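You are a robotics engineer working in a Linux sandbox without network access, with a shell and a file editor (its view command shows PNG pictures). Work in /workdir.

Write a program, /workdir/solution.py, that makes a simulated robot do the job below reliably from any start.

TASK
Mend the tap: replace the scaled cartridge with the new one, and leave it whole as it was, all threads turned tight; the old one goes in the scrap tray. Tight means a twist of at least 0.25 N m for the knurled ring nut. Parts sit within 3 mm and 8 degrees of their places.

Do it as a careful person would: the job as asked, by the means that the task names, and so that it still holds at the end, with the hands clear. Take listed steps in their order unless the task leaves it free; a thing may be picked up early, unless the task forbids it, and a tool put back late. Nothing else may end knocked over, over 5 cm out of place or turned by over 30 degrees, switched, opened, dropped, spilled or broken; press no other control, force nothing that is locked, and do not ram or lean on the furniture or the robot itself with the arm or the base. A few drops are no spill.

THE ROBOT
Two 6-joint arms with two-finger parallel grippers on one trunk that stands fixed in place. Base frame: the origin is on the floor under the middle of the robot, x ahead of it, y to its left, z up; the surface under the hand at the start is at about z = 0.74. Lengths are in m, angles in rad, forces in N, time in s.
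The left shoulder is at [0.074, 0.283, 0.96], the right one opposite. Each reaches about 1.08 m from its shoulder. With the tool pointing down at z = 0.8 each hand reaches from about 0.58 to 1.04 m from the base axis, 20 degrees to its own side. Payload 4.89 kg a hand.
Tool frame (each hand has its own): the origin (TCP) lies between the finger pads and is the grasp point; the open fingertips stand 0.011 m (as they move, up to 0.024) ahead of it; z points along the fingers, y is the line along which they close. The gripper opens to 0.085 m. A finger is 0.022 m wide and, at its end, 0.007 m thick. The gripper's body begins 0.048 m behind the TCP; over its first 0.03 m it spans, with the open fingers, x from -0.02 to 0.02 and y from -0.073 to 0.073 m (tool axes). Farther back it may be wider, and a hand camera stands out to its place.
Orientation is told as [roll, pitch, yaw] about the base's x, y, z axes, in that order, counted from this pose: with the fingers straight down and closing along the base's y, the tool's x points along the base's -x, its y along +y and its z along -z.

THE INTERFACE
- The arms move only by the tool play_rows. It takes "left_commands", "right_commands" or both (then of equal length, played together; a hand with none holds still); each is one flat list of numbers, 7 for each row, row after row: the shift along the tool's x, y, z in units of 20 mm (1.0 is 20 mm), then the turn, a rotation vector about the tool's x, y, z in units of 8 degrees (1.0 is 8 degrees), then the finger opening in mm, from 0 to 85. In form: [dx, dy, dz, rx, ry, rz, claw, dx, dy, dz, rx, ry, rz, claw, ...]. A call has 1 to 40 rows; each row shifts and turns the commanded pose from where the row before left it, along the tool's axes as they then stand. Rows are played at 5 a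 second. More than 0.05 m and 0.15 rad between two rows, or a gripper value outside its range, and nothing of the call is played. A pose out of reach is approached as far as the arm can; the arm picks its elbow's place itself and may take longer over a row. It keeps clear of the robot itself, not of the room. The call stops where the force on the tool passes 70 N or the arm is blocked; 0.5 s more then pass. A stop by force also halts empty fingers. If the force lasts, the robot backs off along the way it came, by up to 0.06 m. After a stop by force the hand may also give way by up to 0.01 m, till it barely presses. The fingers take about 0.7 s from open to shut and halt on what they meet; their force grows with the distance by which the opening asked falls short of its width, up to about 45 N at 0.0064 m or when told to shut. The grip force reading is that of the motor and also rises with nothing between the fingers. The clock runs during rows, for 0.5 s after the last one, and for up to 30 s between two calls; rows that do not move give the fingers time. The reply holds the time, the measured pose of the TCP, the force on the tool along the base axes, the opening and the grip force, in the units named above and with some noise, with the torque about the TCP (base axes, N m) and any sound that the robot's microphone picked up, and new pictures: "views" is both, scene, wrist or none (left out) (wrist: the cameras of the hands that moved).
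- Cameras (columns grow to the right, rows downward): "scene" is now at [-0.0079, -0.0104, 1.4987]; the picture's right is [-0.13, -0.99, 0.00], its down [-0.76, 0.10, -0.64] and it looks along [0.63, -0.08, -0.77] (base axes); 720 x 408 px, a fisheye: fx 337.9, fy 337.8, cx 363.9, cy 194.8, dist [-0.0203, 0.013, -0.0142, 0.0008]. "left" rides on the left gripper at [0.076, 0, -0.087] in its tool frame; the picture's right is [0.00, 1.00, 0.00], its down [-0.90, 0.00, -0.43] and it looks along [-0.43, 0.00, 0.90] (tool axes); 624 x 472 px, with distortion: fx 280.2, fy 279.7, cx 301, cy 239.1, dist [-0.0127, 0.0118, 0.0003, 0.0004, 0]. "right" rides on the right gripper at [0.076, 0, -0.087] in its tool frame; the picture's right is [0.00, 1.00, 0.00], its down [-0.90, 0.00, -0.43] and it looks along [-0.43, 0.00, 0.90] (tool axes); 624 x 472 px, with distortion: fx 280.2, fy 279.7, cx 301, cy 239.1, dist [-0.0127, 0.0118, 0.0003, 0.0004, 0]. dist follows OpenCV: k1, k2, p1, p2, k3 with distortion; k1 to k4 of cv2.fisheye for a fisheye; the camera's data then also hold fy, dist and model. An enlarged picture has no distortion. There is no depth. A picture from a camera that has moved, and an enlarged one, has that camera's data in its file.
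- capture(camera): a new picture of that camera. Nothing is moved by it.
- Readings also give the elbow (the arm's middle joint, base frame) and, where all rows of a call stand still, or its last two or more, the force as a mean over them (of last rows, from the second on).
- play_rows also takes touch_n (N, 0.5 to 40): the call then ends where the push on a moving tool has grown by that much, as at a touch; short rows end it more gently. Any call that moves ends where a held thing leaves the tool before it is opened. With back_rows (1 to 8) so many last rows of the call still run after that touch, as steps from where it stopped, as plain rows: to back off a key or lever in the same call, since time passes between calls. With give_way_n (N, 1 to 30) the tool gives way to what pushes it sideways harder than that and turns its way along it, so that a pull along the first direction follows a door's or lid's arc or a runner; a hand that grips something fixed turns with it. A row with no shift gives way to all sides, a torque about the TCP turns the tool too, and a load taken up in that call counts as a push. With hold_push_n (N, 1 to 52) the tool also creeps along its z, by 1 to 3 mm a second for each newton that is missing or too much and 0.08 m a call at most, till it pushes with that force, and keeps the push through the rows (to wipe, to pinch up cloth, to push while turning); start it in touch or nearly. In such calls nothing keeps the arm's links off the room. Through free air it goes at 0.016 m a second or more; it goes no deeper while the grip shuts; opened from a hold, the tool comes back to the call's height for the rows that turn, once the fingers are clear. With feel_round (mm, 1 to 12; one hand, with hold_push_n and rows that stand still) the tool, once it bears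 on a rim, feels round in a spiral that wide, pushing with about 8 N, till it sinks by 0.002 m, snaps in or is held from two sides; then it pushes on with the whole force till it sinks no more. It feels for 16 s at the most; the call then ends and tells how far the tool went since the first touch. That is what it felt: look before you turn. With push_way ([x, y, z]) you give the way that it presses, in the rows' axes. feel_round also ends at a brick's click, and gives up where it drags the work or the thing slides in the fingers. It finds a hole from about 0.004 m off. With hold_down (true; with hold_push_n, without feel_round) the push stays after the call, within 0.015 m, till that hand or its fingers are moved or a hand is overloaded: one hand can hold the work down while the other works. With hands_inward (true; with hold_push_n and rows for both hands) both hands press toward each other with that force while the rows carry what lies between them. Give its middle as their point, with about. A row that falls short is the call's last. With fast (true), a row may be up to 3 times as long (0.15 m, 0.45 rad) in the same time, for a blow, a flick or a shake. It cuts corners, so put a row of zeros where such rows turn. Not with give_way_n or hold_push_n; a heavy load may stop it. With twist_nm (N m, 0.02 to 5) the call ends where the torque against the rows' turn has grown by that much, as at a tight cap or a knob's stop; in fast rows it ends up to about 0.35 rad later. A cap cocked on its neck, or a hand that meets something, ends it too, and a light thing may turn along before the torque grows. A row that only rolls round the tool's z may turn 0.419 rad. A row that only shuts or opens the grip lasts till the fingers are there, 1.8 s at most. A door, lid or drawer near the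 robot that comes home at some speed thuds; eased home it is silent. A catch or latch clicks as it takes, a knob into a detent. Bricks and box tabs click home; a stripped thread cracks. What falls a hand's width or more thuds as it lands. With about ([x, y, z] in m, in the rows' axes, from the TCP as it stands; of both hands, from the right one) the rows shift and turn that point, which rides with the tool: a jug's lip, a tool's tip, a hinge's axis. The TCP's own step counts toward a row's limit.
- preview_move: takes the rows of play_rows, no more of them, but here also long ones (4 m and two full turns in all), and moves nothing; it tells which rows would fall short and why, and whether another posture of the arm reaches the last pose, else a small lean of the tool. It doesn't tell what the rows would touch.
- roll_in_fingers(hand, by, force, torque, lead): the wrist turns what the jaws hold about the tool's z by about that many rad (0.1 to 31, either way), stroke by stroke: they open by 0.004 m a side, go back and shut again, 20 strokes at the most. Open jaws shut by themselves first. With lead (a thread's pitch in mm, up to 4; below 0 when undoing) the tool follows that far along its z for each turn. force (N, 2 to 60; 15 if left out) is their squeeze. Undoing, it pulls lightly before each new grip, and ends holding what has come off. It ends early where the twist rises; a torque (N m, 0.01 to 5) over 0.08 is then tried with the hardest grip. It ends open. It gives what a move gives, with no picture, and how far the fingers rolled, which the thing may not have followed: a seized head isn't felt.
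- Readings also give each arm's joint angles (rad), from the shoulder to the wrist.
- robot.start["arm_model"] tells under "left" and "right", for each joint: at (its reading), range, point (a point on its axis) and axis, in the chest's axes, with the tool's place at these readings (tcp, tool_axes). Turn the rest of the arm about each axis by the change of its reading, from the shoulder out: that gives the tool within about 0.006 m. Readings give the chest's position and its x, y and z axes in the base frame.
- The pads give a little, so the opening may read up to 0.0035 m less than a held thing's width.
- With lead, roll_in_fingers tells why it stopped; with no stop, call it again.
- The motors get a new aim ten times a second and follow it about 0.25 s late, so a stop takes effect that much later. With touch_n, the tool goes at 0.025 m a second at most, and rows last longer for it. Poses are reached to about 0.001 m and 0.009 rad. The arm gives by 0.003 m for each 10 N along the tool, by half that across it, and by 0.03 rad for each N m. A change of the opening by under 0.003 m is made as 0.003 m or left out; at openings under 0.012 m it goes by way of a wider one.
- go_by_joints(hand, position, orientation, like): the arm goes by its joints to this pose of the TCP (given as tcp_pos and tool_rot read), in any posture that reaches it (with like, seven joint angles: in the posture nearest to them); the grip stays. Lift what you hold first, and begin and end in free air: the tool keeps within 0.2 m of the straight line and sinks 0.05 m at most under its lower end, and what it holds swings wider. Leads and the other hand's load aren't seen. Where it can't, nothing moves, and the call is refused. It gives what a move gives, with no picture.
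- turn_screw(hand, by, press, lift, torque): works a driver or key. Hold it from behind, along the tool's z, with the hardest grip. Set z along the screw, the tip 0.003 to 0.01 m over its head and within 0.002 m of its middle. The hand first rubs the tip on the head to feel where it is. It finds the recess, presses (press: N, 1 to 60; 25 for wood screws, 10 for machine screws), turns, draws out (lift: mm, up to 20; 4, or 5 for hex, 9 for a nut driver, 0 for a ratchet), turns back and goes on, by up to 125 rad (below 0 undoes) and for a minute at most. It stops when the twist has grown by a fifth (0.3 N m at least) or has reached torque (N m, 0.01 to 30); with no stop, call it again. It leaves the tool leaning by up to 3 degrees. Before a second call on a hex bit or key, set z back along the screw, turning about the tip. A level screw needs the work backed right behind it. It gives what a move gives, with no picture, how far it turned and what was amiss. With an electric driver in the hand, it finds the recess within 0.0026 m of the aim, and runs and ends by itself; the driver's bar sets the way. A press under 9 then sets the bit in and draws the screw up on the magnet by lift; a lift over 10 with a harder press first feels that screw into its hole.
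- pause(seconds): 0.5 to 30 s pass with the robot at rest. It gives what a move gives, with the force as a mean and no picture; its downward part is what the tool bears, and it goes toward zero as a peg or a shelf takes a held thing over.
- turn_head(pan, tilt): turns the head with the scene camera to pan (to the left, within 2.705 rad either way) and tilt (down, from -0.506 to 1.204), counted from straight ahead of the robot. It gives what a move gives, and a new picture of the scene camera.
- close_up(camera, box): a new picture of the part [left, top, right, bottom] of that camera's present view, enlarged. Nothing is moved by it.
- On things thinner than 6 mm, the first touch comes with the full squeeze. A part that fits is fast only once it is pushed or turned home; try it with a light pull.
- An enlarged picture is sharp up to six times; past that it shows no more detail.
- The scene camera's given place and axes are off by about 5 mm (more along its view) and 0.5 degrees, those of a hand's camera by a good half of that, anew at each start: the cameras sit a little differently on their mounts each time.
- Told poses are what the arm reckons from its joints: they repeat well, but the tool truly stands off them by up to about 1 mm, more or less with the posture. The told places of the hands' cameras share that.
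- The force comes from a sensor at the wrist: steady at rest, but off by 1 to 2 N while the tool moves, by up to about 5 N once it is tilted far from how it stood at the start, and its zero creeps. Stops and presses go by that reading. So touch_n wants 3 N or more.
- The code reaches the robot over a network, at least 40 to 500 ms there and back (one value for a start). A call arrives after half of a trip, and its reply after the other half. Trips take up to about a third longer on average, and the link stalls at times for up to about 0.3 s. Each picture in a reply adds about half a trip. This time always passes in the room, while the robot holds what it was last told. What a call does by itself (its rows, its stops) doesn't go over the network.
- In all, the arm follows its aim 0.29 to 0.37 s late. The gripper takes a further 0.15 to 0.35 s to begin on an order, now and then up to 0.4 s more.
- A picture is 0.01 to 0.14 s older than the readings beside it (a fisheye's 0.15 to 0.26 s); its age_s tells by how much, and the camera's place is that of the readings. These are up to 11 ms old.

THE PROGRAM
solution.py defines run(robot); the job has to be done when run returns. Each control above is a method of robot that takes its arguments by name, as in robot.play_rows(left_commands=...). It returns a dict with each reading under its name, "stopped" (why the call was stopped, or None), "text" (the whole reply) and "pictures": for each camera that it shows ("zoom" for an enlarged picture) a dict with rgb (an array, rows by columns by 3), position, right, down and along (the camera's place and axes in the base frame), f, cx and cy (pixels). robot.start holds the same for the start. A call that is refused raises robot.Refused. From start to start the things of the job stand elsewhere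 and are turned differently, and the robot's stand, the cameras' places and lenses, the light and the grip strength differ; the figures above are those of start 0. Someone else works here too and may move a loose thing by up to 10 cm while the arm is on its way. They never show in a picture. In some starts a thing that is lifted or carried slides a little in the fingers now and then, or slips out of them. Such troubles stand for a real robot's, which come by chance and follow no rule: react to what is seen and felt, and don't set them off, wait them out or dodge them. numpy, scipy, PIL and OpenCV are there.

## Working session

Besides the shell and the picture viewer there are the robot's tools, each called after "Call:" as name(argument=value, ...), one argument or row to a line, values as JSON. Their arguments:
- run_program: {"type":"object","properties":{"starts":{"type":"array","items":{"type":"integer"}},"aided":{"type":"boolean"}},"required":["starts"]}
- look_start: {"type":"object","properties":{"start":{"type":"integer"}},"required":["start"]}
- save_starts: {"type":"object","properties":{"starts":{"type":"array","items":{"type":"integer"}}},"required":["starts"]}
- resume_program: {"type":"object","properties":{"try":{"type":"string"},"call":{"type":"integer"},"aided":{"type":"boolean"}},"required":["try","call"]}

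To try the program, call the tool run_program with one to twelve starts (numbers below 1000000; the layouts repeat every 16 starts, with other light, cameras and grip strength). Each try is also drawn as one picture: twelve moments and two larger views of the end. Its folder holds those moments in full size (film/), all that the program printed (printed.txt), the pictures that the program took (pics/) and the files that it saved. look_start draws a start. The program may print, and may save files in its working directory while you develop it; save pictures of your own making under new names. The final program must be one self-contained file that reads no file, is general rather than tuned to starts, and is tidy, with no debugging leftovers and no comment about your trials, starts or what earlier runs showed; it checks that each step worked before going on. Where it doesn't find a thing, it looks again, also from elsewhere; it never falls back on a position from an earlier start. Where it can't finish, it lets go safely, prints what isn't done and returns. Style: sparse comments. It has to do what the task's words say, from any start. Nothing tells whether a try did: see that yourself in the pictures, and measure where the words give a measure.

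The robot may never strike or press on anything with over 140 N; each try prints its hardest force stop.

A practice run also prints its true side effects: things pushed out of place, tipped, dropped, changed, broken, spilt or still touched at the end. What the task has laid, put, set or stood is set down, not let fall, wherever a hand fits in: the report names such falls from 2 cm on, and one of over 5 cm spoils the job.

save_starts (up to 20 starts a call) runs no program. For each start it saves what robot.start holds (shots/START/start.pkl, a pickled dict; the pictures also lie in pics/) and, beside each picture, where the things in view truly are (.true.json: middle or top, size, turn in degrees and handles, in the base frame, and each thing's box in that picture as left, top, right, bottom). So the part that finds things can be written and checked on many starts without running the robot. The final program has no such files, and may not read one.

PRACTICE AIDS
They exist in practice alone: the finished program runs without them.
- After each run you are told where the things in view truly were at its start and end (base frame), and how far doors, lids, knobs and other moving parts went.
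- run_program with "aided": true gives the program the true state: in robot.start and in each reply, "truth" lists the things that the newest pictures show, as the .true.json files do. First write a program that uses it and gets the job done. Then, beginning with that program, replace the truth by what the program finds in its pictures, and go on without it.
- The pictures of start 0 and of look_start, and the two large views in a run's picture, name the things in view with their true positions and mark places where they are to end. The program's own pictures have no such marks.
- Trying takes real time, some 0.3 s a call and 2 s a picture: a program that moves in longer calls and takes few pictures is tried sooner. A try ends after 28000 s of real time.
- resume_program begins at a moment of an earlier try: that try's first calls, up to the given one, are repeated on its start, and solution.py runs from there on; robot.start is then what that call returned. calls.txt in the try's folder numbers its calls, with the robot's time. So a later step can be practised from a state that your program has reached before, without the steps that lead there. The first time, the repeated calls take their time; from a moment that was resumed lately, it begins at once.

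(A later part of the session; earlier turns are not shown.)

```bash
cd /workdir && cut -c1-200 runs/020_start13/log.txt | head -130
```

```text
[4 6s]    calibrate left 0.71 
[7 11s]    calibrate right 0.70 
[11 13s] == take_off lever
[15 29s]    inspect right tap 0.37 err [-0.2  0.4 -0.9] yaw -0.1 tilt 0.4/0 
[15 29s]    measure_tap right err [-1.  -0.4  0. ] yaw -0.1 tilt 0.0/0 at [ 715.6 -114.6] 12.9 
[24 50s]    ! {'heard': 'pop'}
[32 65s]    check_load right 0.40 seen [  2.2   0.6 -25.2] [-0.3 -2.7 -0.6] held [  2.5   0.2 -24.8] [-0.3 -2.7 -0.6] err [ 1.1 -0.2 -3. ] yaw -0.6 tilt 2.6/0 
[34 71s]    lower right -1.9 at [ 878.9 -220.4  763. ] 
[37 74s]    glance right lever 0.39 err [-0.9 -0.5 -0.1] yaw -0.7 tilt 0.2/0 off [-2.6 -0.2  0. ] 
[37 74s] == take_off dome
[42 86s]    inspect right tap 0.50 err [-1.3 -0.6  1.1] yaw -0.2 tilt 0.4/0 
[42 86s]    measure_tap right err [-0.7 -0.   0. ] yaw -0.2 tilt 0.0/0 at [ 715.9 -114.1] 12.8 
[52 111s]    ! {'heard': 'pop'}
[60 126s]    check_load right 0.49 seen [ -1.   -0.1 -23.5] [-0.1 -0.2 -0. ] held [ -1.4   0.3 -24.1] [-0.1 -0.2 -0. ] err [-1.  -0.3  1.6] yaw -0.5 tilt 0.3/0 
[63 132s]    lower right 1.3 at [ 802.2 -235.7  765.4] 
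[66 136s]    glance right dome 0.41 err [-0. -0. -0.] yaw -0.2 tilt 0.2/0 off [2. 0. 0.] 
[66 136s] == take_off ring nut
[72 149s]    inspect right tap 0.45 err [-0.7  0.   0.2] yaw -0.2 tilt 0.1/0 
[72 149s]    measure_tap right err [-0.6 -0.3  0. ] yaw -0.2 tilt 0.0/0 at [ 716.  -114.4] 12.8 
[100 217s]    check_load right 0.65 seen [  0.5   0.3 -25.5] [ 0.1 -0.2  0. ] held [  0.    0.  -24.5] [0. 0. 0.] err [-0.5  0.1  1.5] yaw 29.1 tilt 0.4/0 
[103 223s]    lower right 2.0 at [ 644.7 -440.1  766.5] 
[106 227s]    glance right ring nut 0.46 err [-0.9  0.6 -0. ] yaw 29.8 tilt 0.2/0 off [0.2 0.6 0.1] 
[106 227s] == scrap old cartridge
[112 240s]    inspect right tap 0.45 err [-0.7 -1.2  1.3] yaw -0.1 tilt 0.2/0 
[112 240s]    measure_tap right err [-0.4 -0.7  0. ] yaw -0.1 tilt 0.0/0 at [ 715.2 -114.8] 12.9 
[130 277s]    glance right scrap tray 0.55 err [ 2.7  0.1 27.1] yaw 90.0 tilt 0.0/0 off [5.4 2.9 0.1] 
[131 277s]    check_load right 0.60 seen [ -0.    0.4 -50.9] [ 0.1 -0.1 -4.9] held [  0.5   0.2 -51.5] [ 0.1 -0.1 -4.9] err [-0.2  0.5  0.5] yaw -5.3 tilt 0.2/0 
[133 286s]    lower right -0.0 at [ 789.  -360.9  795.5] 
[136 289s]    glance right old cartridge 0.61 err [0.1 0.5 0.5] yaw -2.1 tilt 0.0/0 off [ 0.1  0.2 -0. ] 
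[136 289s] == fit new cartridge
[144 308s]    inspect left tap 0.53 err [-0.3 -0.7  2. ] yaw -0.4 tilt 0.6/0 
[144 308s]    measure_tap left err [ 0.8 -1.2  0. ] yaw -0.4 tilt 0.0/0 at [ 716.4 -115.2] 12.6 
[150 322s]    inspect left new cartridge 0.57 err [-0.5 -0.8  0.6] yaw -2.0 tilt 0.6/0 
[157 337s]    glance left tap 0.35 err [ 0.4 -0.7 -1. ] yaw -0.2 tilt 0.6/0 off [-0.4  0.4  0. ] 
[158 337s]    check_load left 0.61 seen [ -0.4   0.8 -52.1] [0.1 0.2 4.4] held [ -0.1   0.3 -51.3] [0.1 0.2 4.4] err [ 0.4 -0.1  0.3] yaw 2.2 tilt 0.5/0 
[161 344s]    lower left 24.2 at [ 716.6 -115.7  915.5] 
[169 363s]    inspect left tap 0.59 err [-0.7 -0.6  2.4] yaw -0.4 tilt 0.4/0 
[169 363s]    measure_tap left err [ 0.  -0.8  0. ] yaw -0.4 tilt 0.0/0 at [ 715.6 -114.8] 12.6 
[171 365s]    check_load left 0.62 seen [ -0.1  -0.2 -51.6] [-0.1 -0.1  4.2] held [ -0.1   0.3 -51.3] [0.1 0.2 4.4] err [ 0.1 -0.1  1.2] yaw 3.0 tilt 0.3/0 
[174 372s]    lower left 9.9 at [ 715.4 -114.6  901.2] 
[178 378s]    press left  z 0.8916 F 20.3
[186 391s]    press left  z 0.9279 F 22.9
[192 407s]    inspect left tap 0.42 err [-0.  -0.7  0.2] yaw -0.3 tilt 0.2/0 
[192 407s]    measure_tap left err [ 0.1 -1.1  0. ] yaw -0.3 tilt 0.0/0 at [ 715.6 -115.2] 12.7 
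[192 407s] == fit ring nut
[200 425s]    inspect right tap 0.42 err [ 0.2 -0.1 -0.3] yaw -0.1 tilt 0.4/0 
[200 425s]    measure_tap right err [-0.1 -0.8  0. ] yaw -0.1 tilt 0.0/0 at [ 715.5 -115. ] 12.9 
[205 437s]    inspect right ring nut 0.46 err [-0.6  0.5 -0.1] yaw 29.8 tilt 1.2/0 
[212 455s]    glance right tap 0.27 err [-1.2 -1.1 -0.8] yaw -0.3 tilt 0.5/0 off [-1.1 -0.2  0.2] 
[213 455s]    check_load right 0.66 seen [ -0.3  -0.2 -22.6] [-0.1 -0.6 30. ] held [ -0.8   0.2 -23.2] [-0.1 -0.6 30. ] err [ 0.9 -0.8  1.1] yaw 29.5 tilt 0.8/0 
[215 462s]    lower right 7.6 at [ 715.3 -114.3  885.3] 
[251 543s]    inspect right tap 0.38 err [-1.1 -0.9 -0.6] yaw -0.1 tilt 0.6/0 
[251 543s]    measure_tap right err [ 0.1 -1.1  0. ] yaw -0.1 tilt 0.0/0 at [ 715.  -115.4] 15.9 
[251 543s] == fit dome
[257 559s]    inspect right dome 0.44 err [-0.7 -0.7  0.9] yaw -0.2 tilt 0.2/0 
[264 574s]    glance right tap 0.26 err [ 0.3  0.3 -0.3] yaw -0.1 tilt 0.3/0 off [0.2 1.3 0.1] 
[265 574s]    check_load right 0.57 seen [ -0.7  -0.  -24.9] [  0.5  -0.3 -59.8] held [  0.    0.  -25.3] [  0.   0. -60.] err [-0.4  0.4  1.2] yaw 0.1 tilt 0.1/0 
[267 582s]    lower right 2.5 at [ 714.8 -115.5  879.8] 
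[269 585s]    press right  z 0.8791 F 20.5
[276 597s]    ! {'heard': 'snap'}
[277 598s]    press right  z 0.9119 F 43.7
[278 600s]    ! {'stopped': 'stopped in row 3 (right hand): the held thing left the tool; the commanded pose is now the measured one'}
[278 600s] PRINT Setback: the right arm was stopped: stopped in row 3 (right hand): the held thing left the tool; the commanded pose is now the measured one
[285 607s] == seek dome
[285 607s]    changes dome [(0.76, 0.06), (0.76, -0.38), (1.15, 0.04), (0.83, -0.38), (0.9, -0.18), (0.95, -0.23)] 
[290 625s]    inspect left dome 0.05 err [  80.1  178.2 -106.7] yaw -154.1 tilt 91.0/0 
[297 642s]    inspect right dome 0.19 err [  76.5 -292.5 -101. ] yaw 126.5 tilt 91.1/0 
[300 649s]    inspect right dome 0.24 err [  75.5 -246.  -114.6] yaw 116.9 tilt 89.7/0 
[305 659s]    inspect right dome 0.17 err [ 215.9  -84.  -112.3] yaw 146.0 tilt 90.2/0 
[308 665s]    inspect right dome 0.13 err [ 223.2 -113.7 -113.8] yaw -22.7 tilt 91.7/0 
[311 672s]    inspect right dome 0.30 err [-4.1 -0.1  2.7] yaw 60.5 tilt 3.5/0 
[311 672s] == fit dome
[314 677s]    inspect right dome 0.49 err [-3.7 -0.1  3.3] yaw 60.5 tilt 0.5/0 
[324 704s]    ! {'heard': 'pop'}
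[336 729s]    inspect right tap 0.48 err [-0.2 -0.8  1.4] yaw -0.0 tilt 0.1/0 
[336 729s]    measure_tap right err [ 0.1 -0.9  0. ] yaw -0.0 tilt 0.0/0 at [ 715.  -115.2] 16.0 
[338 731s]    check_load right 0.55 seen [  2.4   0.8 -27.9] [ 0.2 -0.5  0.2] held [  2.4   0.8 -27.5] [ 0.2 -0.5  0.2] err [-0.6 -0.1  1.7] yaw 62.0 tilt 1.0/1 
[341 738s]    lower right 28.4 at [ 712.8 -116.2  907.9] 
[349 755s]    inspect right tap 0.48 err [ 0.  -0.8  1.5] yaw -0.1 tilt 0.1/0 
[349 755s]    measure_tap right err [ 0.2 -0.9  0. ] yaw -0.1 tilt 0.0/0 at [ 715.1 -115.2] 15.9 
[351 758s]    check_load right 0.55 seen [  2.    0.3 -26.9] [ 0.4 -0.1  0.2] held [  2.4   0.8 -27.5] [ 0.2 -0.5  0.2] err [-1.4  0.5  2.6] yaw 61.2 tilt 0.1/1 
[353 765s]    lower right 2.9 at [ 712.2 -116.1  882.4] 
[356 770s]    ! {'heard': 'snap'}
[357 771s]    press right  z 0.8774 F 19.2
[365 785s]    press right  z 0.9116 F 44.0
[366 786s]    ! {'stopped': 'stopped in row 3 (right hand): the held thing left the tool; the commanded pose is now the measured one'}
[366 786s] PRINT Setback: the right arm was stopped: stopped in row 3 (right hand): the held thing left the tool; the commanded pose is now the measured one
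[374 795s] == seek dome
[374 795s]    changes dome [(0.76, 0.06), (0.76, -0.38), (0.93, -0.24), (0.83, -0.38), (0.92, -0.16), (0.99, -0.15)] 
[379 813s]    inspect left dome 0.04 err [  72.8  150.7 -101.9] yaw -149.0 tilt 90.0/0 
[386 830s]    inspect right dome 0.19 err [  77.  -293.1 -113.8] yaw 129.2 tilt 90.7/0 
[392 845s]    inspect right dome 0.12 err [ 184.1 -110.4 -118.7] yaw -21.9 tilt 91.7/0 
[394 850s]    inspect right dome 0.24 err [  75.7 -246.2 -115. ] yaw 120.3 tilt 89.7/0 
[399 860s]    inspect right dome 0.29 err [ 203.4  -67.  -127.3] yaw 149.6 tilt 91.7/0 
[399 860s] == fit dome
[399 860s] PRINT Setback: no hand can get at the dome
[407 872s] == seek dome
[407 872s]    changes dome [(0.76, 0.06), (0.76, -0.38), (0.83, -0.38), (0.9, -0.18), (0.95, -0.23), (0.84, -0.24)] 
[413 891s]    inspect left dome 0.06 err [  57.3  145.7 -120.1] yaw 120.8 tilt 91.0/0 
[420 907s]    inspect right dome 0.31 err [  84.2 -294.1 -113.5] yaw 133.1 tilt 89.8/0 
[420 907s] == fit dome
[426 922s]    inspect right tap 0.29 err [-0.5 -1.   2. ] yaw -0.1 tilt 0.8/0 
[426 922s]    measure_tap right err [-2.2 -0.9  0. ] yaw -0.1 tilt 0.0/0 at [ 712.7 -115.2] 15.9 
[429 928s]    inspect right dome 0.11 err [  71.1 -278.2 -112.2] yaw 134.3 tilt 89.0/0 
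[429 928s] PRINT Setback: the dome is not where it was last seen
[429 928s] PRINT Not done
[429 928s] END cpu 46
```

```bash
cd /workdir && cat dev/tools.py dev/sub.py; ls runs/020_start13 runs/020_start13/pics | head -30; grep -n "unscrew" runs/020_start13/rows.txt | cut -c1-220
```

```text
import json, pickle, glob, cv2, numpy as np
np.set_printoptions(precision=2, suppress=True, linewidth=200)
def load(f):
    f = f.replace('.png', '')
    j = json.load(open(f + '.json')); j = {k: np.array(v) if isinstance(v, list) else v for k, v in j.items()}
    j['rgb'] = cv2.imread(f + '.png')[..., ::-1]
    return undist(j)
def undist(j):
    if 'dist' not in j: return j
    j = dict(j); K = np.array([[j['f'], 0, j['cx']], [0, j['fy'], j['cy']], [0, 0, 1.]]); N = K.copy(); N[1, 1] = j['f']
    size = j['rgb'].shape[1::-1]
    m = (cv2.fisheye if j['model'] == 'fisheye' else cv2).initUndistortRectifyMap(K, np.array(j.pop('dist'), float), np.eye(3), N, size, cv2.CV_32FC1)
    j['rgb'] = cv2.remap(np.ascontiguousarray(j['rgb']), *m, cv2.INTER_CUBIC, borderMode=cv2.BORDER_REPLICATE)
    return j
def draw(view, items, k=1, edges=False, crop=None, text=''):
    im = cv2.resize(view.rgb[..., ::-1], None, fx=k, fy=k, interpolation=cv2.INTER_CUBIC)
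    if edges:
        for (u, v), s in zip(view.edges, view.strength):
            im[min(int((v+.5)*k), im.shape[0]-1), min(int((u+.5)*k), im.shape[1]-1)] = (255, int(255*(1-s)), 0)
    allp = []
    for shape, pose in items:
        P, T = shape.outline(pose, view.camera.p)
        if not len(P): continue
        q = view.match(P, T, 0.0002)[2]
        for (u, v), s in zip(view.project(P), q):
            if abs(u) < 5e3 and abs(v) < 5e3: cv2.circle(im, (int(((u+.5)*k-.5)*16), int(((v+.5)*k-.5)*16)), 20, (0, 255, 0) if s > .25 else (0, 0, 255), -1, cv2.LINE_AA, 4); allp.append((u*k, v*k))
    if crop:
        a = np.array(allp); c = (a.min(0)+a.max(0))/2; s = crop/(1.15*(a.max(0)-a.min(0)).max())
        im = cv2.warpAffine(im, np.array([[s, 0, crop/2-s*c[0]], [0, s, crop/2-s*c[1]]]), (crop, crop), flags=cv2.INTER_LINEAR)
    im = np.ascontiguousarray(im); cv2.putText(im, text, (3, 13), 0, .45, (255, 0, 255), 1)
    return im
def sheet(ims, cols, out='/workdir/tmp/m.png'):
    H = max(i.shape[0] for i in ims); W = max(i.shape[1] for i in ims)
    M = np.zeros((-(-len(ims)//cols)*H, cols*W, 3), np.uint8)
    for k, i in enumerate(ims): M[k//cols*H:k//cols*H+i.shape[0], k%cols*W:k%cols*W+i.shape[1]] = i
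    cv2.imwrite(out, M)
def sub(f,a,b):
    import glob
    f=glob.glob(f'/workdir/dev/src/{f}*')[0]
    s=open(f).read(); assert s.count(a)==1,(f,a,s.count(a)); open(f,'w').write(s.replace(a,b))
def between(f,a,b,new):
    import glob
    f=glob.glob(f'/workdir/dev/src/{f}*')[0]
    s=open(f).read(); assert s.count(a)==1,(f,a,s.count(a)); i=s.index(a); j=s.index(b,i+1) if b else len(s); open(f,'w').write(s[:i]+new+s[j:])
runs/020_start13:
calls.txt
film
film.png
log.txt
pics
printed.txt
rows.txt
shots.pkl
solution.py

runs/020_start13/pics:
000_left.json
000_left.png
000_right.json
000_right.png
000_scene.json
000_scene.png
001_scene.json
001_scene.png
004_zoom.json
004_zoom.png
008_zoom.json
008_zoom.png
010_zoom.json
010_zoom.png
012_zoom.json
012_zoom.png
013_zoom.json
013_zoom.png
61:77 160.0 take_off/pick/unscrew right n=1 claw=62 [0.7151, -0.1143, 0.8795] [0.0, 0.003, 0.225] [-0.4, 0.0, -0.1] [-0.01, -0.05, -0.02] 0.0624 0.1 None
62:78 162.4 take_off/pick/unscrew right n=7 claw=62 [0.7151, -0.1142, 0.8793] [-0.005, 0.0, -2.391] [-0.6, 0.2, 0.4] [-0.03, -0.08, -0.01] 0.0624 0.0 None
63:79 164.8 take_off/pick/unscrew right n=1 claw=0 [0.7156, -0.1145, 0.8795] [-0.004, 0.002, -2.389] [4.5, -0.5, -0.2] [0.32, -0.21, -0.04] 0.0484 54.6 None
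64:80 168.3 take_off/pick/unscrew right n=13 claw=0 [0.7145, -0.1141, 0.8812] [0.0, -0.001, 2.847] [-4.3, 0.2, -6.7] [0.35, -0.13, 0.02] 0.0484 54.3 None
65:81 169.5 take_off/pick/unscrew right n=1 claw=0 [0.7149, -0.1143, 0.8811] [0.0, -0.002, 2.843] [-4.4, -0.8, -0.1] [0.18, -0.1, 0.03] 0.0484 54.9 None
66:82 171.1 take_off/pick/unscrew right n=1 claw=62 [0.7149, -0.1143, 0.8812] [0.0, -0.002, 2.843] [-0.4, 0.0, -0.2] [0.01, -0.06, 0.0] 0.0624 0.1 None
67:83 174.7 take_off/pick/unscrew right n=13 claw=62 [0.7148, -0.1136, 0.8812] [-0.004, 0.0, -2.393] [-0.1, -0.1, 0.0] [0.02, -0.03, -0.02] 0.0624 0.2 None
68:84 177.1 take_off/pick/unscrew right n=1 claw=0 [0.7155, -0.1144, 0.8818] [-0.002, 0.002, -2.393] [3.2, -1.5, 0.1] [0.26, 0.54, 0.03] 0.0484 55.3 None
69:85 180.7 take_off/pick/unscrew right n=13 claw=0 [0.7156, -0.1147, 0.8832] [0.0, -0.002, 2.847] [1.5, -2.7, -6.3] [0.05, 0.0, -0.05] 0.0484 55.5 None
70:86 181.9 take_off/pick/unscrew right n=1 claw=0 [0.7156, -0.1147, 0.8832] [0.0, -0.002, 2.848] [-0.2, -3.8, -0.2] [0.1, 0.01, -0.05] 0.0484 55.2 None
71:87 183.4 take_off/pick/unscrew right n=1 claw=62 [0.7156, -0.1137, 0.8833] [0.0, -0.002, 2.848] [0.1, -0.4, -0.4] [0.05, 0.01, 0.0] 0.0624 0.1 None
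72:88 187.0 take_off/pick/unscrew right n=13 claw=62 [0.7152, -0.114, 0.8832] [-0.005, 0.0, -2.395] [0.1, -0.2, 0.1] [0.04, 0.02, -0.01] 0.0624 0.2 None
73:89 189.6 take_off/pick/unscrew right n=1 claw=0 [0.7158, -0.1145, 0.8843] [0.0, 0.0, -2.393] [3.1, -0.3, 1.5] [0.02, 0.06, 0.0] 0.0484 54.5 None
74:90 193.2 take_off/pick/unscrew right n=13 claw=0 [0.7156, -0.1147, 0.8858] [0.0, 0.0, 2.843] [3.9, -2.5, -6.9] [0.11, -0.08, -0.05] 0.0484 54.6 None
75:91 194.4 take_off/pick/unscrew right n=1 claw=0 [0.7156, -0.1147, 0.8858] [0.0, 0.0, 2.845] [2.0, -3.5, -0.9] [0.12, -0.07, -0.06] 0.0484 55.5 None
76:92 196.4 take_off/pick/unscrew right n=1 claw=62 [0.7157, -0.1147, 0.8858] [0.0, 0.0, 2.847] [-0.7, -0.4, 0.3] [0.04, -0.11, -0.01] 0.0624 0.0 None
77:93 199.9 take_off/pick/unscrew right n=13 claw=62 [0.7154, -0.1136, 0.8861] [-0.007, 0.0, -2.397] [-0.1, -0.6, 0.1] [0.09, -0.02, -0.01] 0.0624 0.1 None
78:94 202.4 take_off/pick/unscrew right n=1 claw=0 [0.7159, -0.1142, 0.8861] [-0.002, 0.0, -2.395] [3.6, -0.3, 1.4] [0.02, 0.15, -0.01] 0.0484 55.3 None
79:95 205.9 take_off/pick/unscrew right n=13 claw=0 [0.7148, -0.1139, 0.8906] [0.002, -0.002, 2.845] [0.1, -0.7, -0.4] [0.08, -0.12, -0.01] 0.0484 55.3 None
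80:96 207.9 take_off/pick/unscrew right n=5 claw=0 [0.7151, -0.1141, 0.8997] [0.002, -0.004, 2.845] [-0.2, -0.2, -1.2] [0.04, -0.02, -0.03] 0.0484 55.1 None
```

```bash
cd /workdir && awk '$1>=159 && $1<=280' runs/020_start13/rows.txt | grep -v "inspect" | sed 's/, /,/g' | cut -c1-200
```

```text
159 339.5 fit/lower left n=1 claw=30 [0.7158,-0.1147,0.9422] [0.002,-0.005,0.148] [-0.1,-0.7,-0.6] [0.09,-0.02,0.01] 0.0347 21.8 None
160 340.7 fit/lower left n=1 claw=30 [0.7168,-0.1159,0.9431] [0.002,-0.003,0.147] [0.0,-0.4,-0.8] [0.04,-0.02,0.01] 0.0347 22.8 None
161 344.0 fit/lower left n=22 claw=30 [0.7166,-0.1157,0.9155] [0.004,-0.003,0.147] [-1.0,0.5,0.1] [0.01,0.08,0.0] 0.0347 22.4 stopped in row 12 (left hand):
162 345.3 fit left n=2 claw=30 [0.7166,-0.1157,0.9429] [0.002,-0.003,0.147] [0.2,-0.4,-1.1] [0.04,0.02,-0.02] 0.0347 21.8 None
163 346.5 fit left n=1 claw=30 [0.7166,-0.1156,0.9427] [-0.007,-0.002,0.147] [-0.1,-0.3,-1.3] [0.02,-0.01,-0.01] 0.0347 21.8 None
170 364.7 fit left n=2 claw=30 [0.7164,-0.1156,0.9431] [-0.005,-0.007,0.15] [-0.2,-0.2,-1.1] [0.03,-0.01,-0.01] 0.0347 21.7 None
172 366.6 fit/lower left n=1 claw=30 [0.7163,-0.1157,0.9428] [-0.005,-0.007,0.148] [0.1,-0.3,-0.8] [0.04,0.02,0.0] 0.0347 22.0 None
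173 367.8 fit/lower left n=1 claw=30 [0.7152,-0.1148,0.9439] [-0.005,-0.007,0.148] [0.4,-0.8,-0.9] [0.1,0.06,-0.02] 0.0347 21.6 None
174 372.0 fit/lower left n=22 claw=30 [0.7154,-0.1146,0.9012] [-0.005,-0.007,0.148] [-0.4,-0.2,0.7] [0.05,-0.03,0.01] 0.0347 21.7 stopped in row 17 (left hand):
175 373.8 fit/push_home/press left n=4 claw=30 [0.7158,-0.1149,0.8967] [-0.005,-0.007,0.148] [-1.3,0.3,7.6] [0.13,0.0,0.01] 0.0347 21.9 None
176 375.4 fit/push_home/press left n=3 claw=30 [0.7159,-0.1147,0.8931] [-0.005,-0.009,0.148] [-1.4,1.4,12.2] [0.06,0.07,0.01] 0.0347 22.3 None
177 376.7 fit/push_home/press left n=2 claw=30 [0.7159,-0.115,0.8918] [-0.005,-0.009,0.148] [-1.3,1.0,16.5] [0.13,-0.01,0.0] 0.0347 21.9 None
178 377.9 fit/push_home/press left n=1 claw=30 [0.7158,-0.115,0.8916] [-0.009,-0.01,0.148] [-1.5,1.7,20.3] [0.13,-0.03,0.0] 0.0347 22.0 None
179 379.3 fit/push_home left n=2 claw=30 [0.7159,-0.1149,0.8916] [-0.009,-0.007,0.149] [2.7,-0.6,-0.3] [0.05,-0.11,0.01] 0.0347 21.1 None
180 380.9 fit left n=1 claw=51 [0.7149,-0.1148,0.8916] [-0.009,-0.005,0.148] [-0.5,0.1,0.0] [-0.02,-0.08,0.0] 0.0507 0.0 None
181 382.4 fit left n=3 claw=51 [0.7152,-0.114,0.9431] [-0.009,-0.007,0.148] [0.1,-0.5,-0.8] [0.08,0.01,-0.02] 0.0507 0.1 None
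182 384.2 fit/prove_seat left n=1 claw=0 [0.7159,-0.115,0.9401] [-0.007,0.005,0.149] [-0.2,-0.3,0.0] [0.04,-0.01,-0.01] 0.0 44.5 None
183 385.4 fit/prove_seat left n=1 claw=0 [0.7159,-0.115,0.9401] [-0.007,0.005,0.149] [-0.4,-0.5,-0.1] [0.06,-0.02,-0.01] 0.0 43.5 None
184 387.6 fit/prove_seat left n=7 claw=0 [0.7159,-0.1147,0.9281] [-0.005,0.005,0.148] [-0.2,-0.7,1.1] [0.1,-0.01,-0.02] 0.0 44.0 stopped in row 7 (left hand): 
185 389.6 fit/prove_seat/press left n=5 claw=0 [0.7159,-0.1147,0.9279] [-0.009,0.0,0.148] [-3.4,1.6,17.5] [0.15,0.04,0.01] 0.0 46.0 None
186 391.0 fit/prove_seat/press left n=2 claw=0 [0.7158,-0.1147,0.9279] [-0.011,-0.002,0.148] [-4.3,2.4,22.9] [0.16,0.09,0.02] 0.0 46.2 None
187 392.3 fit/prove_seat left n=2 claw=0 [0.7157,-0.1147,0.9426] [0.0,-0.002,0.148] [-0.3,-0.1,-0.7] [0.0,-0.05,0.0] 0.0 43.5 None
188 394.3 fit/prove_seat left n=1 claw=70 [0.7158,-0.1147,0.9428] [0.0,-0.002,0.148] [-0.3,-0.4,-0.7] [0.03,-0.05,-0.02] 0.07 0.1 None
206 439.0 fit/pick right n=1 claw=68 [0.6458,-0.4396,0.8316] [0.002,-0.002,-0.291] [-0.8,-0.4,0.0] [0.08,-0.11,-0.02] 0.0689 0.0 None
207 442.8 fit/pick right n=14 claw=68 [0.6455,-0.4397,0.7649] [0.002,0.0,-0.291] [-0.5,-0.7,0.4] [0.12,-0.07,0.0] 0.0689 0.1 None
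208 445.6 fit/pick right n=1 claw=43 [0.6455,-0.4397,0.7645] [0.002,0.0,-0.3] [-0.1,-0.7,0.1] [0.11,-0.01,0.0] 0.0484 27.9 None
209 447.8 fit/pick right n=6 claw=43 [0.6455,-0.4396,0.8318] [0.002,0.0,-0.3] [-0.6,-0.6,-0.7] [0.11,-0.1,-0.01] 0.0484 27.6 None
210 453.7 fit right n=24 claw=43 [0.7153,-0.1152,0.9414] [-0.003,-0.004,2.871] [-0.7,-0.5,0.0] [0.07,-0.08,0.0] 0.0484 27.5 None
211 454.9 fit right n=1 claw=43 [0.7151,-0.1144,0.9436] [-0.003,-0.004,2.871] [0.0,-0.4,-0.1] [0.06,0.01,-0.01] 0.0484 26.9 None
214 457.4 fit/lower right n=1 claw=43 [0.715,-0.1144,0.9433] [0.003,0.007,2.871] [-0.4,-0.1,-0.6] [0.02,-0.06,0.01] 0.0484 27.6 None
215 462.4 fit/lower right n=26 claw=43 [0.7153,-0.1143,0.8853] [0.002,0.007,2.871] [0.2,0.3,-4.3] [0.01,-0.05,-0.01] 0.0484 27.7 stopped in row 21 (right hand)
216 463.6 fit/screw_on right n=1 claw=43 [0.7155,-0.1146,0.8862] [0.002,0.007,2.871] [-0.1,-0.4,-0.2] [0.08,0.0,0.0] 0.0484 27.9 None
217 468.8 fit/screw_on right n=21 claw=43 [0.7153,-0.1147,0.8836] [0.002,0.0,-2.365] [1.1,-0.5,0.4] [0.12,0.3,0.03] 0.0484 27.1 None
218 470.0 fit/screw_on right n=1 claw=43 [0.7153,-0.1147,0.8837] [0.002,0.0,-2.365] [1.1,0.0,-4.2] [0.13,0.2,-0.02] 0.0484 27.5 None
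219 472.0 fit/screw_on right n=1 claw=62 [0.7153,-0.1147,0.8837] [0.002,0.002,-2.365] [-0.2,-0.2,0.4] [0.05,-0.02,-0.01] 0.0627 0.1 None
220 475.5 fit/screw_on right n=13 claw=62 [0.7154,-0.1144,0.8856] [0.004,0.007,2.875] [-0.2,0.3,0.9] [-0.02,-0.03,0.0] 0.0627 0.0 None
221 478.0 fit/screw_on right n=1 claw=0 [0.7153,-0.1144,0.8856] [0.004,0.007,2.873] [-0.4,-0.1,0.8] [0.02,-0.04,0.0] 0.0484 55.0 None
222 479.1 fit/screw_on right n=1 claw=0 [0.7153,-0.1144,0.8856] [0.004,0.007,2.873] [-0.9,-0.1,5.1] [-0.03,0.05,0.0] 0.0484 54.6 None
223 484.3 fit/screw_on right n=21 claw=0 [0.7151,-0.1148,0.8838] [0.0,0.004,-2.363] [0.1,-0.1,4.2] [-0.01,0.31,0.05] 0.0484 54.5 None
224 485.5 fit/screw_on right n=1 claw=0 [0.7151,-0.1148,0.8838] [0.0,0.004,-2.363] [1.8,0.3,0.0] [0.09,0.17,0.01] 0.0484 54.4 None
225 487.1 fit/screw_on right n=1 claw=62 [0.7152,-0.1146,0.8858] [0.007,0.009,-2.364] [-0.4,-0.2,0.0] [0.06,-0.05,0.0] 0.0624 0.1 None
226 490.6 fit/screw_on right n=13 claw=62 [0.7153,-0.1145,0.8857] [-0.002,0.005,2.871] [-0.3,0.0,0.4] [0.02,-0.03,0.0] 0.0624 0.1 None
227 493.1 fit/screw_on right n=1 claw=0 [0.7151,-0.1144,0.8855] [0.002,0.007,2.871] [-0.5,-0.5,0.5] [0.1,-0.08,-0.01] 0.0484 54.9 None
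228 494.2 fit/screw_on right n=1 claw=0 [0.7151,-0.1144,0.8855] [0.002,0.007,2.871] [-1.3,-0.5,4.7] [0.03,-0.01,0.0] 0.0484 54.9 None
229 499.4 fit/screw_on right n=21 claw=0 [0.7153,-0.1148,0.8838] [0.0,-0.003,-2.368] [1.5,-2.3,4.0] [-0.03,0.08,0.0] 0.0484 55.8 None
230 500.6 fit/screw_on right n=1 claw=0 [0.7152,-0.1148,0.8837] [0.002,0.002,-2.368] [1.2,-0.7,0.4] [0.67,0.04,-0.03] 0.0484 55.8 None
231 502.2 fit/screw_on right n=1 claw=62 [0.715,-0.1147,0.8848] [0.007,0.007,-2.368] [-0.3,-0.2,0.1] [0.03,-0.05,0.0] 0.0624 0.0 None
232 505.7 fit/screw_on right n=13 claw=62 [0.7151,-0.1144,0.8848] [-0.002,0.009,2.868] [0.0,-0.4,0.0] [0.09,0.01,0.01] 0.0624 0.0 None
233 508.2 fit/screw_on right n=1 claw=0 [0.7151,-0.1145,0.8847] [0.0,0.009,2.866] [-0.9,-1.0,0.4] [0.21,-0.19,0.0] 0.0484 54.9 None
234 509.3 fit/screw_on right n=1 claw=0 [0.715,-0.1145,0.8847] [0.0,0.011,2.866] [0.3,-1.0,4.3] [-0.03,0.39,0.04] 0.0484 55.7 None
235 513.4 fit/screw_on right n=21 claw=0 [0.7156,-0.1149,0.8821] [-0.003,-0.005,-0.798] [-1.3,1.4,0.5] [0.09,-0.03,-0.81] 0.0493 55.6 stopped in row 17 (right hand)
236 515.0 fit/screw_on right n=1 claw=62 [0.7157,-0.1148,0.8835] [-0.002,-0.007,-0.731] [0.3,-0.2,0.4] [0.05,0.03,0.0] 0.0624 0.1 None
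237 516.6 fit/screw_on right n=3 claw=62 [0.7157,-0.1148,0.8833] [-0.004,0.002,0.314] [-0.2,0.0,-0.1] [-0.01,-0.01,-0.02] 0.0624 0.1 None
238 518.8 fit/screw_on right n=1 claw=0 [0.7156,-0.1147,0.8833] [-0.002,0.002,0.311] [0.4,-1.1,0.4] [0.5,0.37,-0.24] 0.0496 54.4 None
239 520.0 fit/screw_on right n=1 claw=0 [0.7155,-0.1147,0.8832] [-0.002,-0.004,0.298] [0.1,-0.6,0.0] [0.08,0.01,0.33] 0.0496 54.7 None
240 521.5 fit right n=1 claw=66 [0.7156,-0.1148,0.8833] [-0.005,-0.002,0.286] [-0.9,-0.3,0.5] [0.03,-0.12,0.0] 0.0655 0.0 None
241 523.3 fit right n=4 claw=66 [0.7154,-0.1145,0.9442] [-0.005,-0.002,0.286] [-0.1,-0.9,-0.2] [0.14,-0.01,-0.01] 0.0655 0.1 None
242 525.3 fit/prove_seat right n=2 claw=30 [0.7153,-0.1146,0.9167] [-0.005,-0.002,0.286] [-0.8,-1.0,0.5] [0.15,-0.1,0.02] 0.0297 0.0 None
243 526.5 fit/prove_seat right n=1 claw=30 [0.7153,-0.1146,0.9167] [-0.005,-0.002,0.286] [-0.4,-0.8,0.6] [0.13,-0.05,0.01] 0.0297 0.0 None
244 528.8 fit/prove_seat right n=7 claw=30 [0.7153,-0.1147,0.9033] [-0.004,0.0,0.286] [-0.4,0.0,0.9] [0.02,-0.01,0.03] 0.0297 0.2 stopped in row 7 (right hand):
245 530.2 fit/prove_seat right n=2 claw=30 [0.7154,-0.1156,0.9431] [0.002,-0.003,0.225] [-0.5,-0.6,0.2] [0.08,-0.06,-0.01] 0.0297 0.0 None
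246 532.0 fit/prove_seat right n=1 claw=70 [0.7154,-0.1154,0.9428] [0.002,-0.003,0.225] [-0.4,-0.6,-0.2] [0.07,-0.05,-0.03] 0.0697 0.1 None
258 560.7 fit/pick right n=1 claw=75 [0.8016,-0.2357,0.8326] [-0.007,0.0,1.272] [-0.6,-0.3,0.0] [0.03,-0.08,0.0] 0.0756 0.0 None
259 561.9 fit/pick right n=1 claw=75 [0.8016,-0.2365,0.8338] [-0.007,0.0,1.272] [-0.2,-0.5,-0.1] [0.08,-0.02,0.0] 0.0756 0.1 None
260 565.6 fit/pick right n=14 claw=75 [0.8016,-0.2363,0.7666] [-0.007,0.0,1.272] [-0.7,-0.6,0.7] [0.09,-0.1,0.0] 0.0756 0.0 None
261 568.1 fit/pick right n=1 claw=50 [0.8015,-0.2363,0.7666] [-0.007,0.0,1.272] [-0.7,-0.3,0.5] [0.03,-0.07,0.0] 0.0563 33.1 None
262 570.2 fit/pick right n=6 claw=50 [0.8012,-0.2363,0.8338] [-0.007,0.0,1.272] [-0.5,-0.6,0.2] [0.08,-0.07,0.0] 0.0563 32.6 None
263 573.9 fit right n=13 claw=50 [0.7146,-0.1156,0.9426] [-0.002,0.0,0.281] [-0.5,0.0,-0.4] [0.01,-0.06,0.0] 0.0563 32.7 None
266 576.4 fit/lower right n=1 claw=50 [0.7147,-0.1157,0.9428] [-0.002,0.0,0.283] [-0.4,-0.3,-0.1] [0.04,-0.06,0.01] 0.0563 32.2 None
267 581.9 fit/lower right n=26 claw=50 [0.7148,-0.1155,0.8798] [-0.002,0.0,0.283] [-0.2,-0.1,2.0] [0.05,-0.04,0.01] 0.0563 32.3 stopped in row 23 (right hand)
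268 583.7 fit/push_home/press right n=4 claw=50 [0.7152,-0.1153,0.8793] [0.0,-0.005,0.283] [-3.6,1.0,18.6] [0.03,0.02,0.0] 0.056 32.8 None
269 584.9 fit/push_home/press right n=1 claw=50 [0.7153,-0.115,0.8791] [0.0,-0.005,0.283] [-4.2,0.7,20.5] [0.08,0.02,0.03] 0.056 32.4 None
270 586.0 fit/push_home right n=1 claw=50 [0.7151,-0.1153,0.8795] [0.002,0.0,0.283] [-1.2,2.0,2.0] [0.12,-0.03,0.01] 0.056 32.2 None
271 587.6 fit right n=1 claw=72 [0.7147,-0.1159,0.8792] [-0.004,0.0,0.276] [0.2,-0.6,0.1] [0.09,0.02,0.01] 0.072 0.0 None
272 589.4 fit right n=4 claw=72 [0.715,-0.1157,0.943] [-0.004,0.0,0.276] [-0.4,-0.5,-0.3] [0.07,-0.05,0.01] 0.072 0.1 None
273 591.2 fit/prove_seat right n=1 claw=30 [0.7151,-0.116,0.9243] [-0.004,0.0,0.276] [0.4,-0.3,0.4] [0.05,0.07,0.02] 0.0308 0.0 None
274 592.4 fit/prove_seat right n=1 claw=30 [0.7151,-0.1159,0.9243] [-0.004,0.0,0.276] [0.1,-0.5,0.6] [0.08,0.03,0.01] 0.0308 0.1 None
275 594.5 fit/prove_seat right n=7 claw=30 [0.7151,-0.1157,0.913] [-0.004,0.0,0.276] [0.0,-0.4,2.2] [0.08,0.0,0.0] 0.0308 0.0 stopped in row 7 (right hand):
276 597.1 fit/prove_seat/press right n=8 claw=30 [0.7148,-0.1153,0.9119] [0.002,-0.011,0.277] [-6.6,-1.2,33.8] [0.15,0.22,0.03] 0.0291 6.0 None
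277 598.5 fit/prove_seat/press right n=2 claw=30 [0.7148,-0.1153,0.9119] [0.002,-0.012,0.277] [-8.9,-2.4,43.7] [0.16,0.31,0.03] 0.0291 6.6 None
278 599.9 fit/prove_seat right n=3 claw=30 [0.7149,-0.1155,0.9426] [0.0,-0.002,0.284] [0.0,-0.2,-0.1] [0.05,0.0,0.0] 0.0311 0.0 stopped in row 3 (right hand):
279 601.1 back_out right n=1 claw=30 [0.715,-0.1155,0.9429] [0.0,0.0,0.284] [0.1,-0.2,-0.1] [0.05,0.0,0.0] 0.0311 0.0 None
280 602.7 back_out right n=1 claw=43 [0.7149,-0.1155,0.943] [0.0,0.0,0.284] [-0.2,-0.4,-0.3] [0.08,-0.03,0.0] 0.0431 0.0 None
```

```bash
cd /workdir && grep "unscrew" runs/020_start12/rows.txt | sed 's/, /,/g' | cut -c1-200 | head -30; sed -n 90,200p runs/020_start12/log.txt | cut -c1-170 | grep -v "inspect\|measure_tap" | head -50
```

```text
78 172.9 take_off/pick/unscrew left n=1 claw=62 [0.7387,0.0726,0.8799] [-0.002,0.0,0.178] [0.0,-0.3,0.6] [0.05,-0.01,0.01] 0.0627 0.1 None
79 175.7 take_off/pick/unscrew left n=8 claw=62 [0.7387,0.0725,0.8798] [0.0,0.002,-2.967] [0.1,-0.1,0.2] [0.03,0.0,0.0] 0.0627 0.1 None
80 178.3 take_off/pick/unscrew left n=1 claw=0 [0.7387,0.0726,0.88] [0.0,0.002,-2.967] [1.3,-1.0,0.2] [0.55,0.23,0.01] 0.0483 44.1 None
81 182.2 take_off/pick/unscrew left n=13 claw=0 [0.7377,0.0734,0.8817] [0.002,-0.003,2.274] [-2.4,2.9,-4.0] [0.35,-0.5,-0.01] 0.0483 44.4 None
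82 183.5 take_off/pick/unscrew left n=1 claw=0 [0.7377,0.0734,0.8817] [0.002,-0.005,2.276] [-4.8,1.0,0.3] [0.53,-0.38,-0.06] 0.0483 44.2 None
83 185.6 take_off/pick/unscrew left n=1 claw=62 [0.7377,0.0733,0.8817] [0.0,-0.005,2.28] [0.0,-0.4,0.5] [0.06,-0.01,-0.02] 0.0627 0.1 None
84 189.3 take_off/pick/unscrew left n=13 claw=62 [0.7389,0.0724,0.8816] [0.002,-0.002,-2.962] [-0.1,-0.2,0.1] [0.03,-0.02,-0.02] 0.0627 0.0 None
85 192.0 take_off/pick/unscrew left n=1 claw=0 [0.7389,0.0726,0.8818] [0.002,-0.002,-2.962] [-1.6,0.3,1.3] [-0.49,-0.13,-0.02] 0.0483 44.3 None
86 195.7 take_off/pick/unscrew left n=13 claw=0 [0.7387,0.072,0.8835] [0.002,0.002,2.271] [-1.2,-2.3,-6.4] [0.0,-0.11,-0.04] 0.0483 44.3 None
87 197.0 take_off/pick/unscrew left n=1 claw=0 [0.7387,0.072,0.8835] [0.002,0.002,2.272] [-0.1,-2.9,-0.9] [0.06,-0.02,-0.04] 0.0483 44.5 None
88 198.8 take_off/pick/unscrew left n=1 claw=62 [0.7389,0.0731,0.8839] [0.002,0.002,2.274] [0.4,-0.4,0.0] [0.07,0.04,-0.03] 0.0627 0.1 None
89 202.6 take_off/pick/unscrew left n=13 claw=62 [0.7388,0.073,0.8838] [0.002,-0.003,-2.969] [0.0,-0.4,0.4] [0.07,-0.01,-0.02] 0.0627 0.0 None
90 205.2 take_off/pick/unscrew left n=1 claw=0 [0.7388,0.0728,0.884] [0.002,-0.002,-2.969] [0.2,-0.5,0.3] [0.07,0.0,0.01] 0.0483 44.1 None
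91 209.0 take_off/pick/unscrew left n=13 claw=0 [0.7386,0.0721,0.8857] [0.004,0.0,2.269] [-1.5,-2.5,-8.2] [0.03,-0.08,-0.05] 0.0483 44.4 None
92 210.5 take_off/pick/unscrew left n=1 claw=0 [0.7386,0.0721,0.8857] [0.003,0.0,2.273] [-0.2,-2.6,-1.6] [0.03,0.06,-0.03] 0.0483 44.4 None
93 212.4 take_off/pick/unscrew left n=1 claw=62 [0.7388,0.0726,0.8859] [0.003,0.0,2.273] [0.1,0.1,0.2] [0.0,0.0,-0.01] 0.0627 0.0 None
94 216.2 take_off/pick/unscrew left n=13 claw=62 [0.7387,0.0725,0.886] [0.002,-0.002,-2.965] [0.0,-0.2,0.1] [0.03,-0.01,-0.02] 0.0627 0.0 None
95 218.8 take_off/pick/unscrew left n=1 claw=0 [0.7386,0.0727,0.8862] [0.002,0.0,-2.963] [0.2,0.0,0.4] [0.02,-0.01,0.01] 0.0483 44.3 None
96 222.5 take_off/pick/unscrew left n=13 claw=0 [0.7393,0.0727,0.8909] [0.004,0.0,2.269] [-0.2,-0.1,-0.5] [0.02,-0.04,-0.02] 0.0483 43.8 None
97 224.8 take_off/pick/unscrew left n=5 claw=0 [0.7391,0.0726,0.9003] [0.004,0.0,2.271] [0.2,0.0,-0.6] [0.01,0.03,-0.02] 0.0483 44.2 None
[390 887s]    press left  z 0.8992 F 19.6
[398 902s]    press left  z 0.9333 F 23.2
[400 905s] PRINT Setback: the new cartridge is not seated
[407 914s] == seek new cartridge
[407 914s]    changes new cartridge [(0.82, 0.43), (0.77, 0.3), (0.82, -0.11), (0.89, 0.09), (0.93, 0.23), (0.96, 0.09)] 
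[436 993s] == fit new cartridge
[466 1065s]    check_load left 0.58 seen [  0.9  -0.5 -53.1] [   1.6   -0.9 -176.9] held [  1.   -0.6 -52.2] [   1.6   -0.9 -176.9] err [ 0.2  1.1 -1. ] yaw -1.9 tilt 1.5
[469 1072s]    lower left 21.9 at [736.7  72.  914.1] 
[480 1095s]    check_load left 0.57 seen [  0.8  -0.2 -52.9] [  -0.3   -0.8 -174.3] held [  0.6  -0.4 -52.6] [  -0.3   -0.8 -174.3] err [ 0.3  1.2 -0.9] yaw -2.2 tilt 1.5
[483 1103s]    lower left 7.1 at [738.1  72.2 899.7] 
[486 1108s]    press left  z 0.8905 F 16.9
[494 1123s]    press left  z 0.9267 F 25.2
[500 1134s] == fit ring nut
[512 1166s]    glance left tap 0.36 err [-0.1  2.5 -1.8] yaw 0.3 tilt 1.0/0 off [-1.1  1.7  0.1] 
[513 1166s]    check_load left 0.65 seen [ -0.5   0.2 -23.3] [-0.7 -0.4 59.6] held [  0.    0.  -24.5] [ 0.  0. 60.] err [ 0.6  1.8 -1.1] yaw -0.2 tilt 0.2/0 
[516 1176s]    lower left 8.1 at [739.   72.5 887.1] 
[552 1262s] == fit dome
[566 1295s]    glance left tap 0.32 err [ 0.5  0.9 -0.7] yaw 0.5 tilt 0.5/0 off [ 0.8 -0.5  0.1] 
[567 1295s]    check_load left 0.51 seen [ -0.8  -0.3 -24.6] [-0.3 -0.4 -0.2] held [ -0.6  -0.  -23.8] [-0.3 -0.4 -0.2] err [-0.5  0.6 -0.1] yaw 0.0 tilt 0.9/0 
[569 1304s]    lower left 1.5 at [738.9  73.3 877.3] 
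[571 1307s]    ! {'heard': 'snap'}
[572 1309s]    press left  z 0.8761 F 21.5
[580 1325s]    press left  z 0.9113 F 42.8
[581 1327s]    ! {'stopped': 'stopped in row 3 (left hand): the held thing left the tool; the commanded pose is now the measured one'}
[581 1327s] PRINT Setback: the left arm was stopped: stopped in row 3 (left hand): the held thing left the tool; the commanded pose is now the measured one
[588 1335s] == seek dome
[588 1335s]    changes dome [(0.77, 0.31), (0.82, -0.11), (0.74, -0.12), (0.9, 0.09), (0.93, 0.23), (1.01, 0.06)] 
[655 1515s] PRINT Setback: the dome is lost
[663 1526s] == seek dome
[663 1526s]    changes dome [(0.77, 0.31), (0.82, -0.11), (0.74, -0.12), (0.93, 0.17), (0.83, -0.57), (0.74, -0.19)] 
[686 1592s] == fit dome
[686 1592s] PRINT Setback: no hand can get at the dome
[694 1602s] == seek dome
[694 1602s]    changes dome [(0.77, 0.31), (0.82, -0.11), (0.74, -0.12), (0.84, 0.19), (0.93, 0.17), (0.84, 0.34)] 
[766 1780s] PRINT Setback: the dome is lost
[766 1780s] PRINT Not done
[766 1780s] END cpu 101
```

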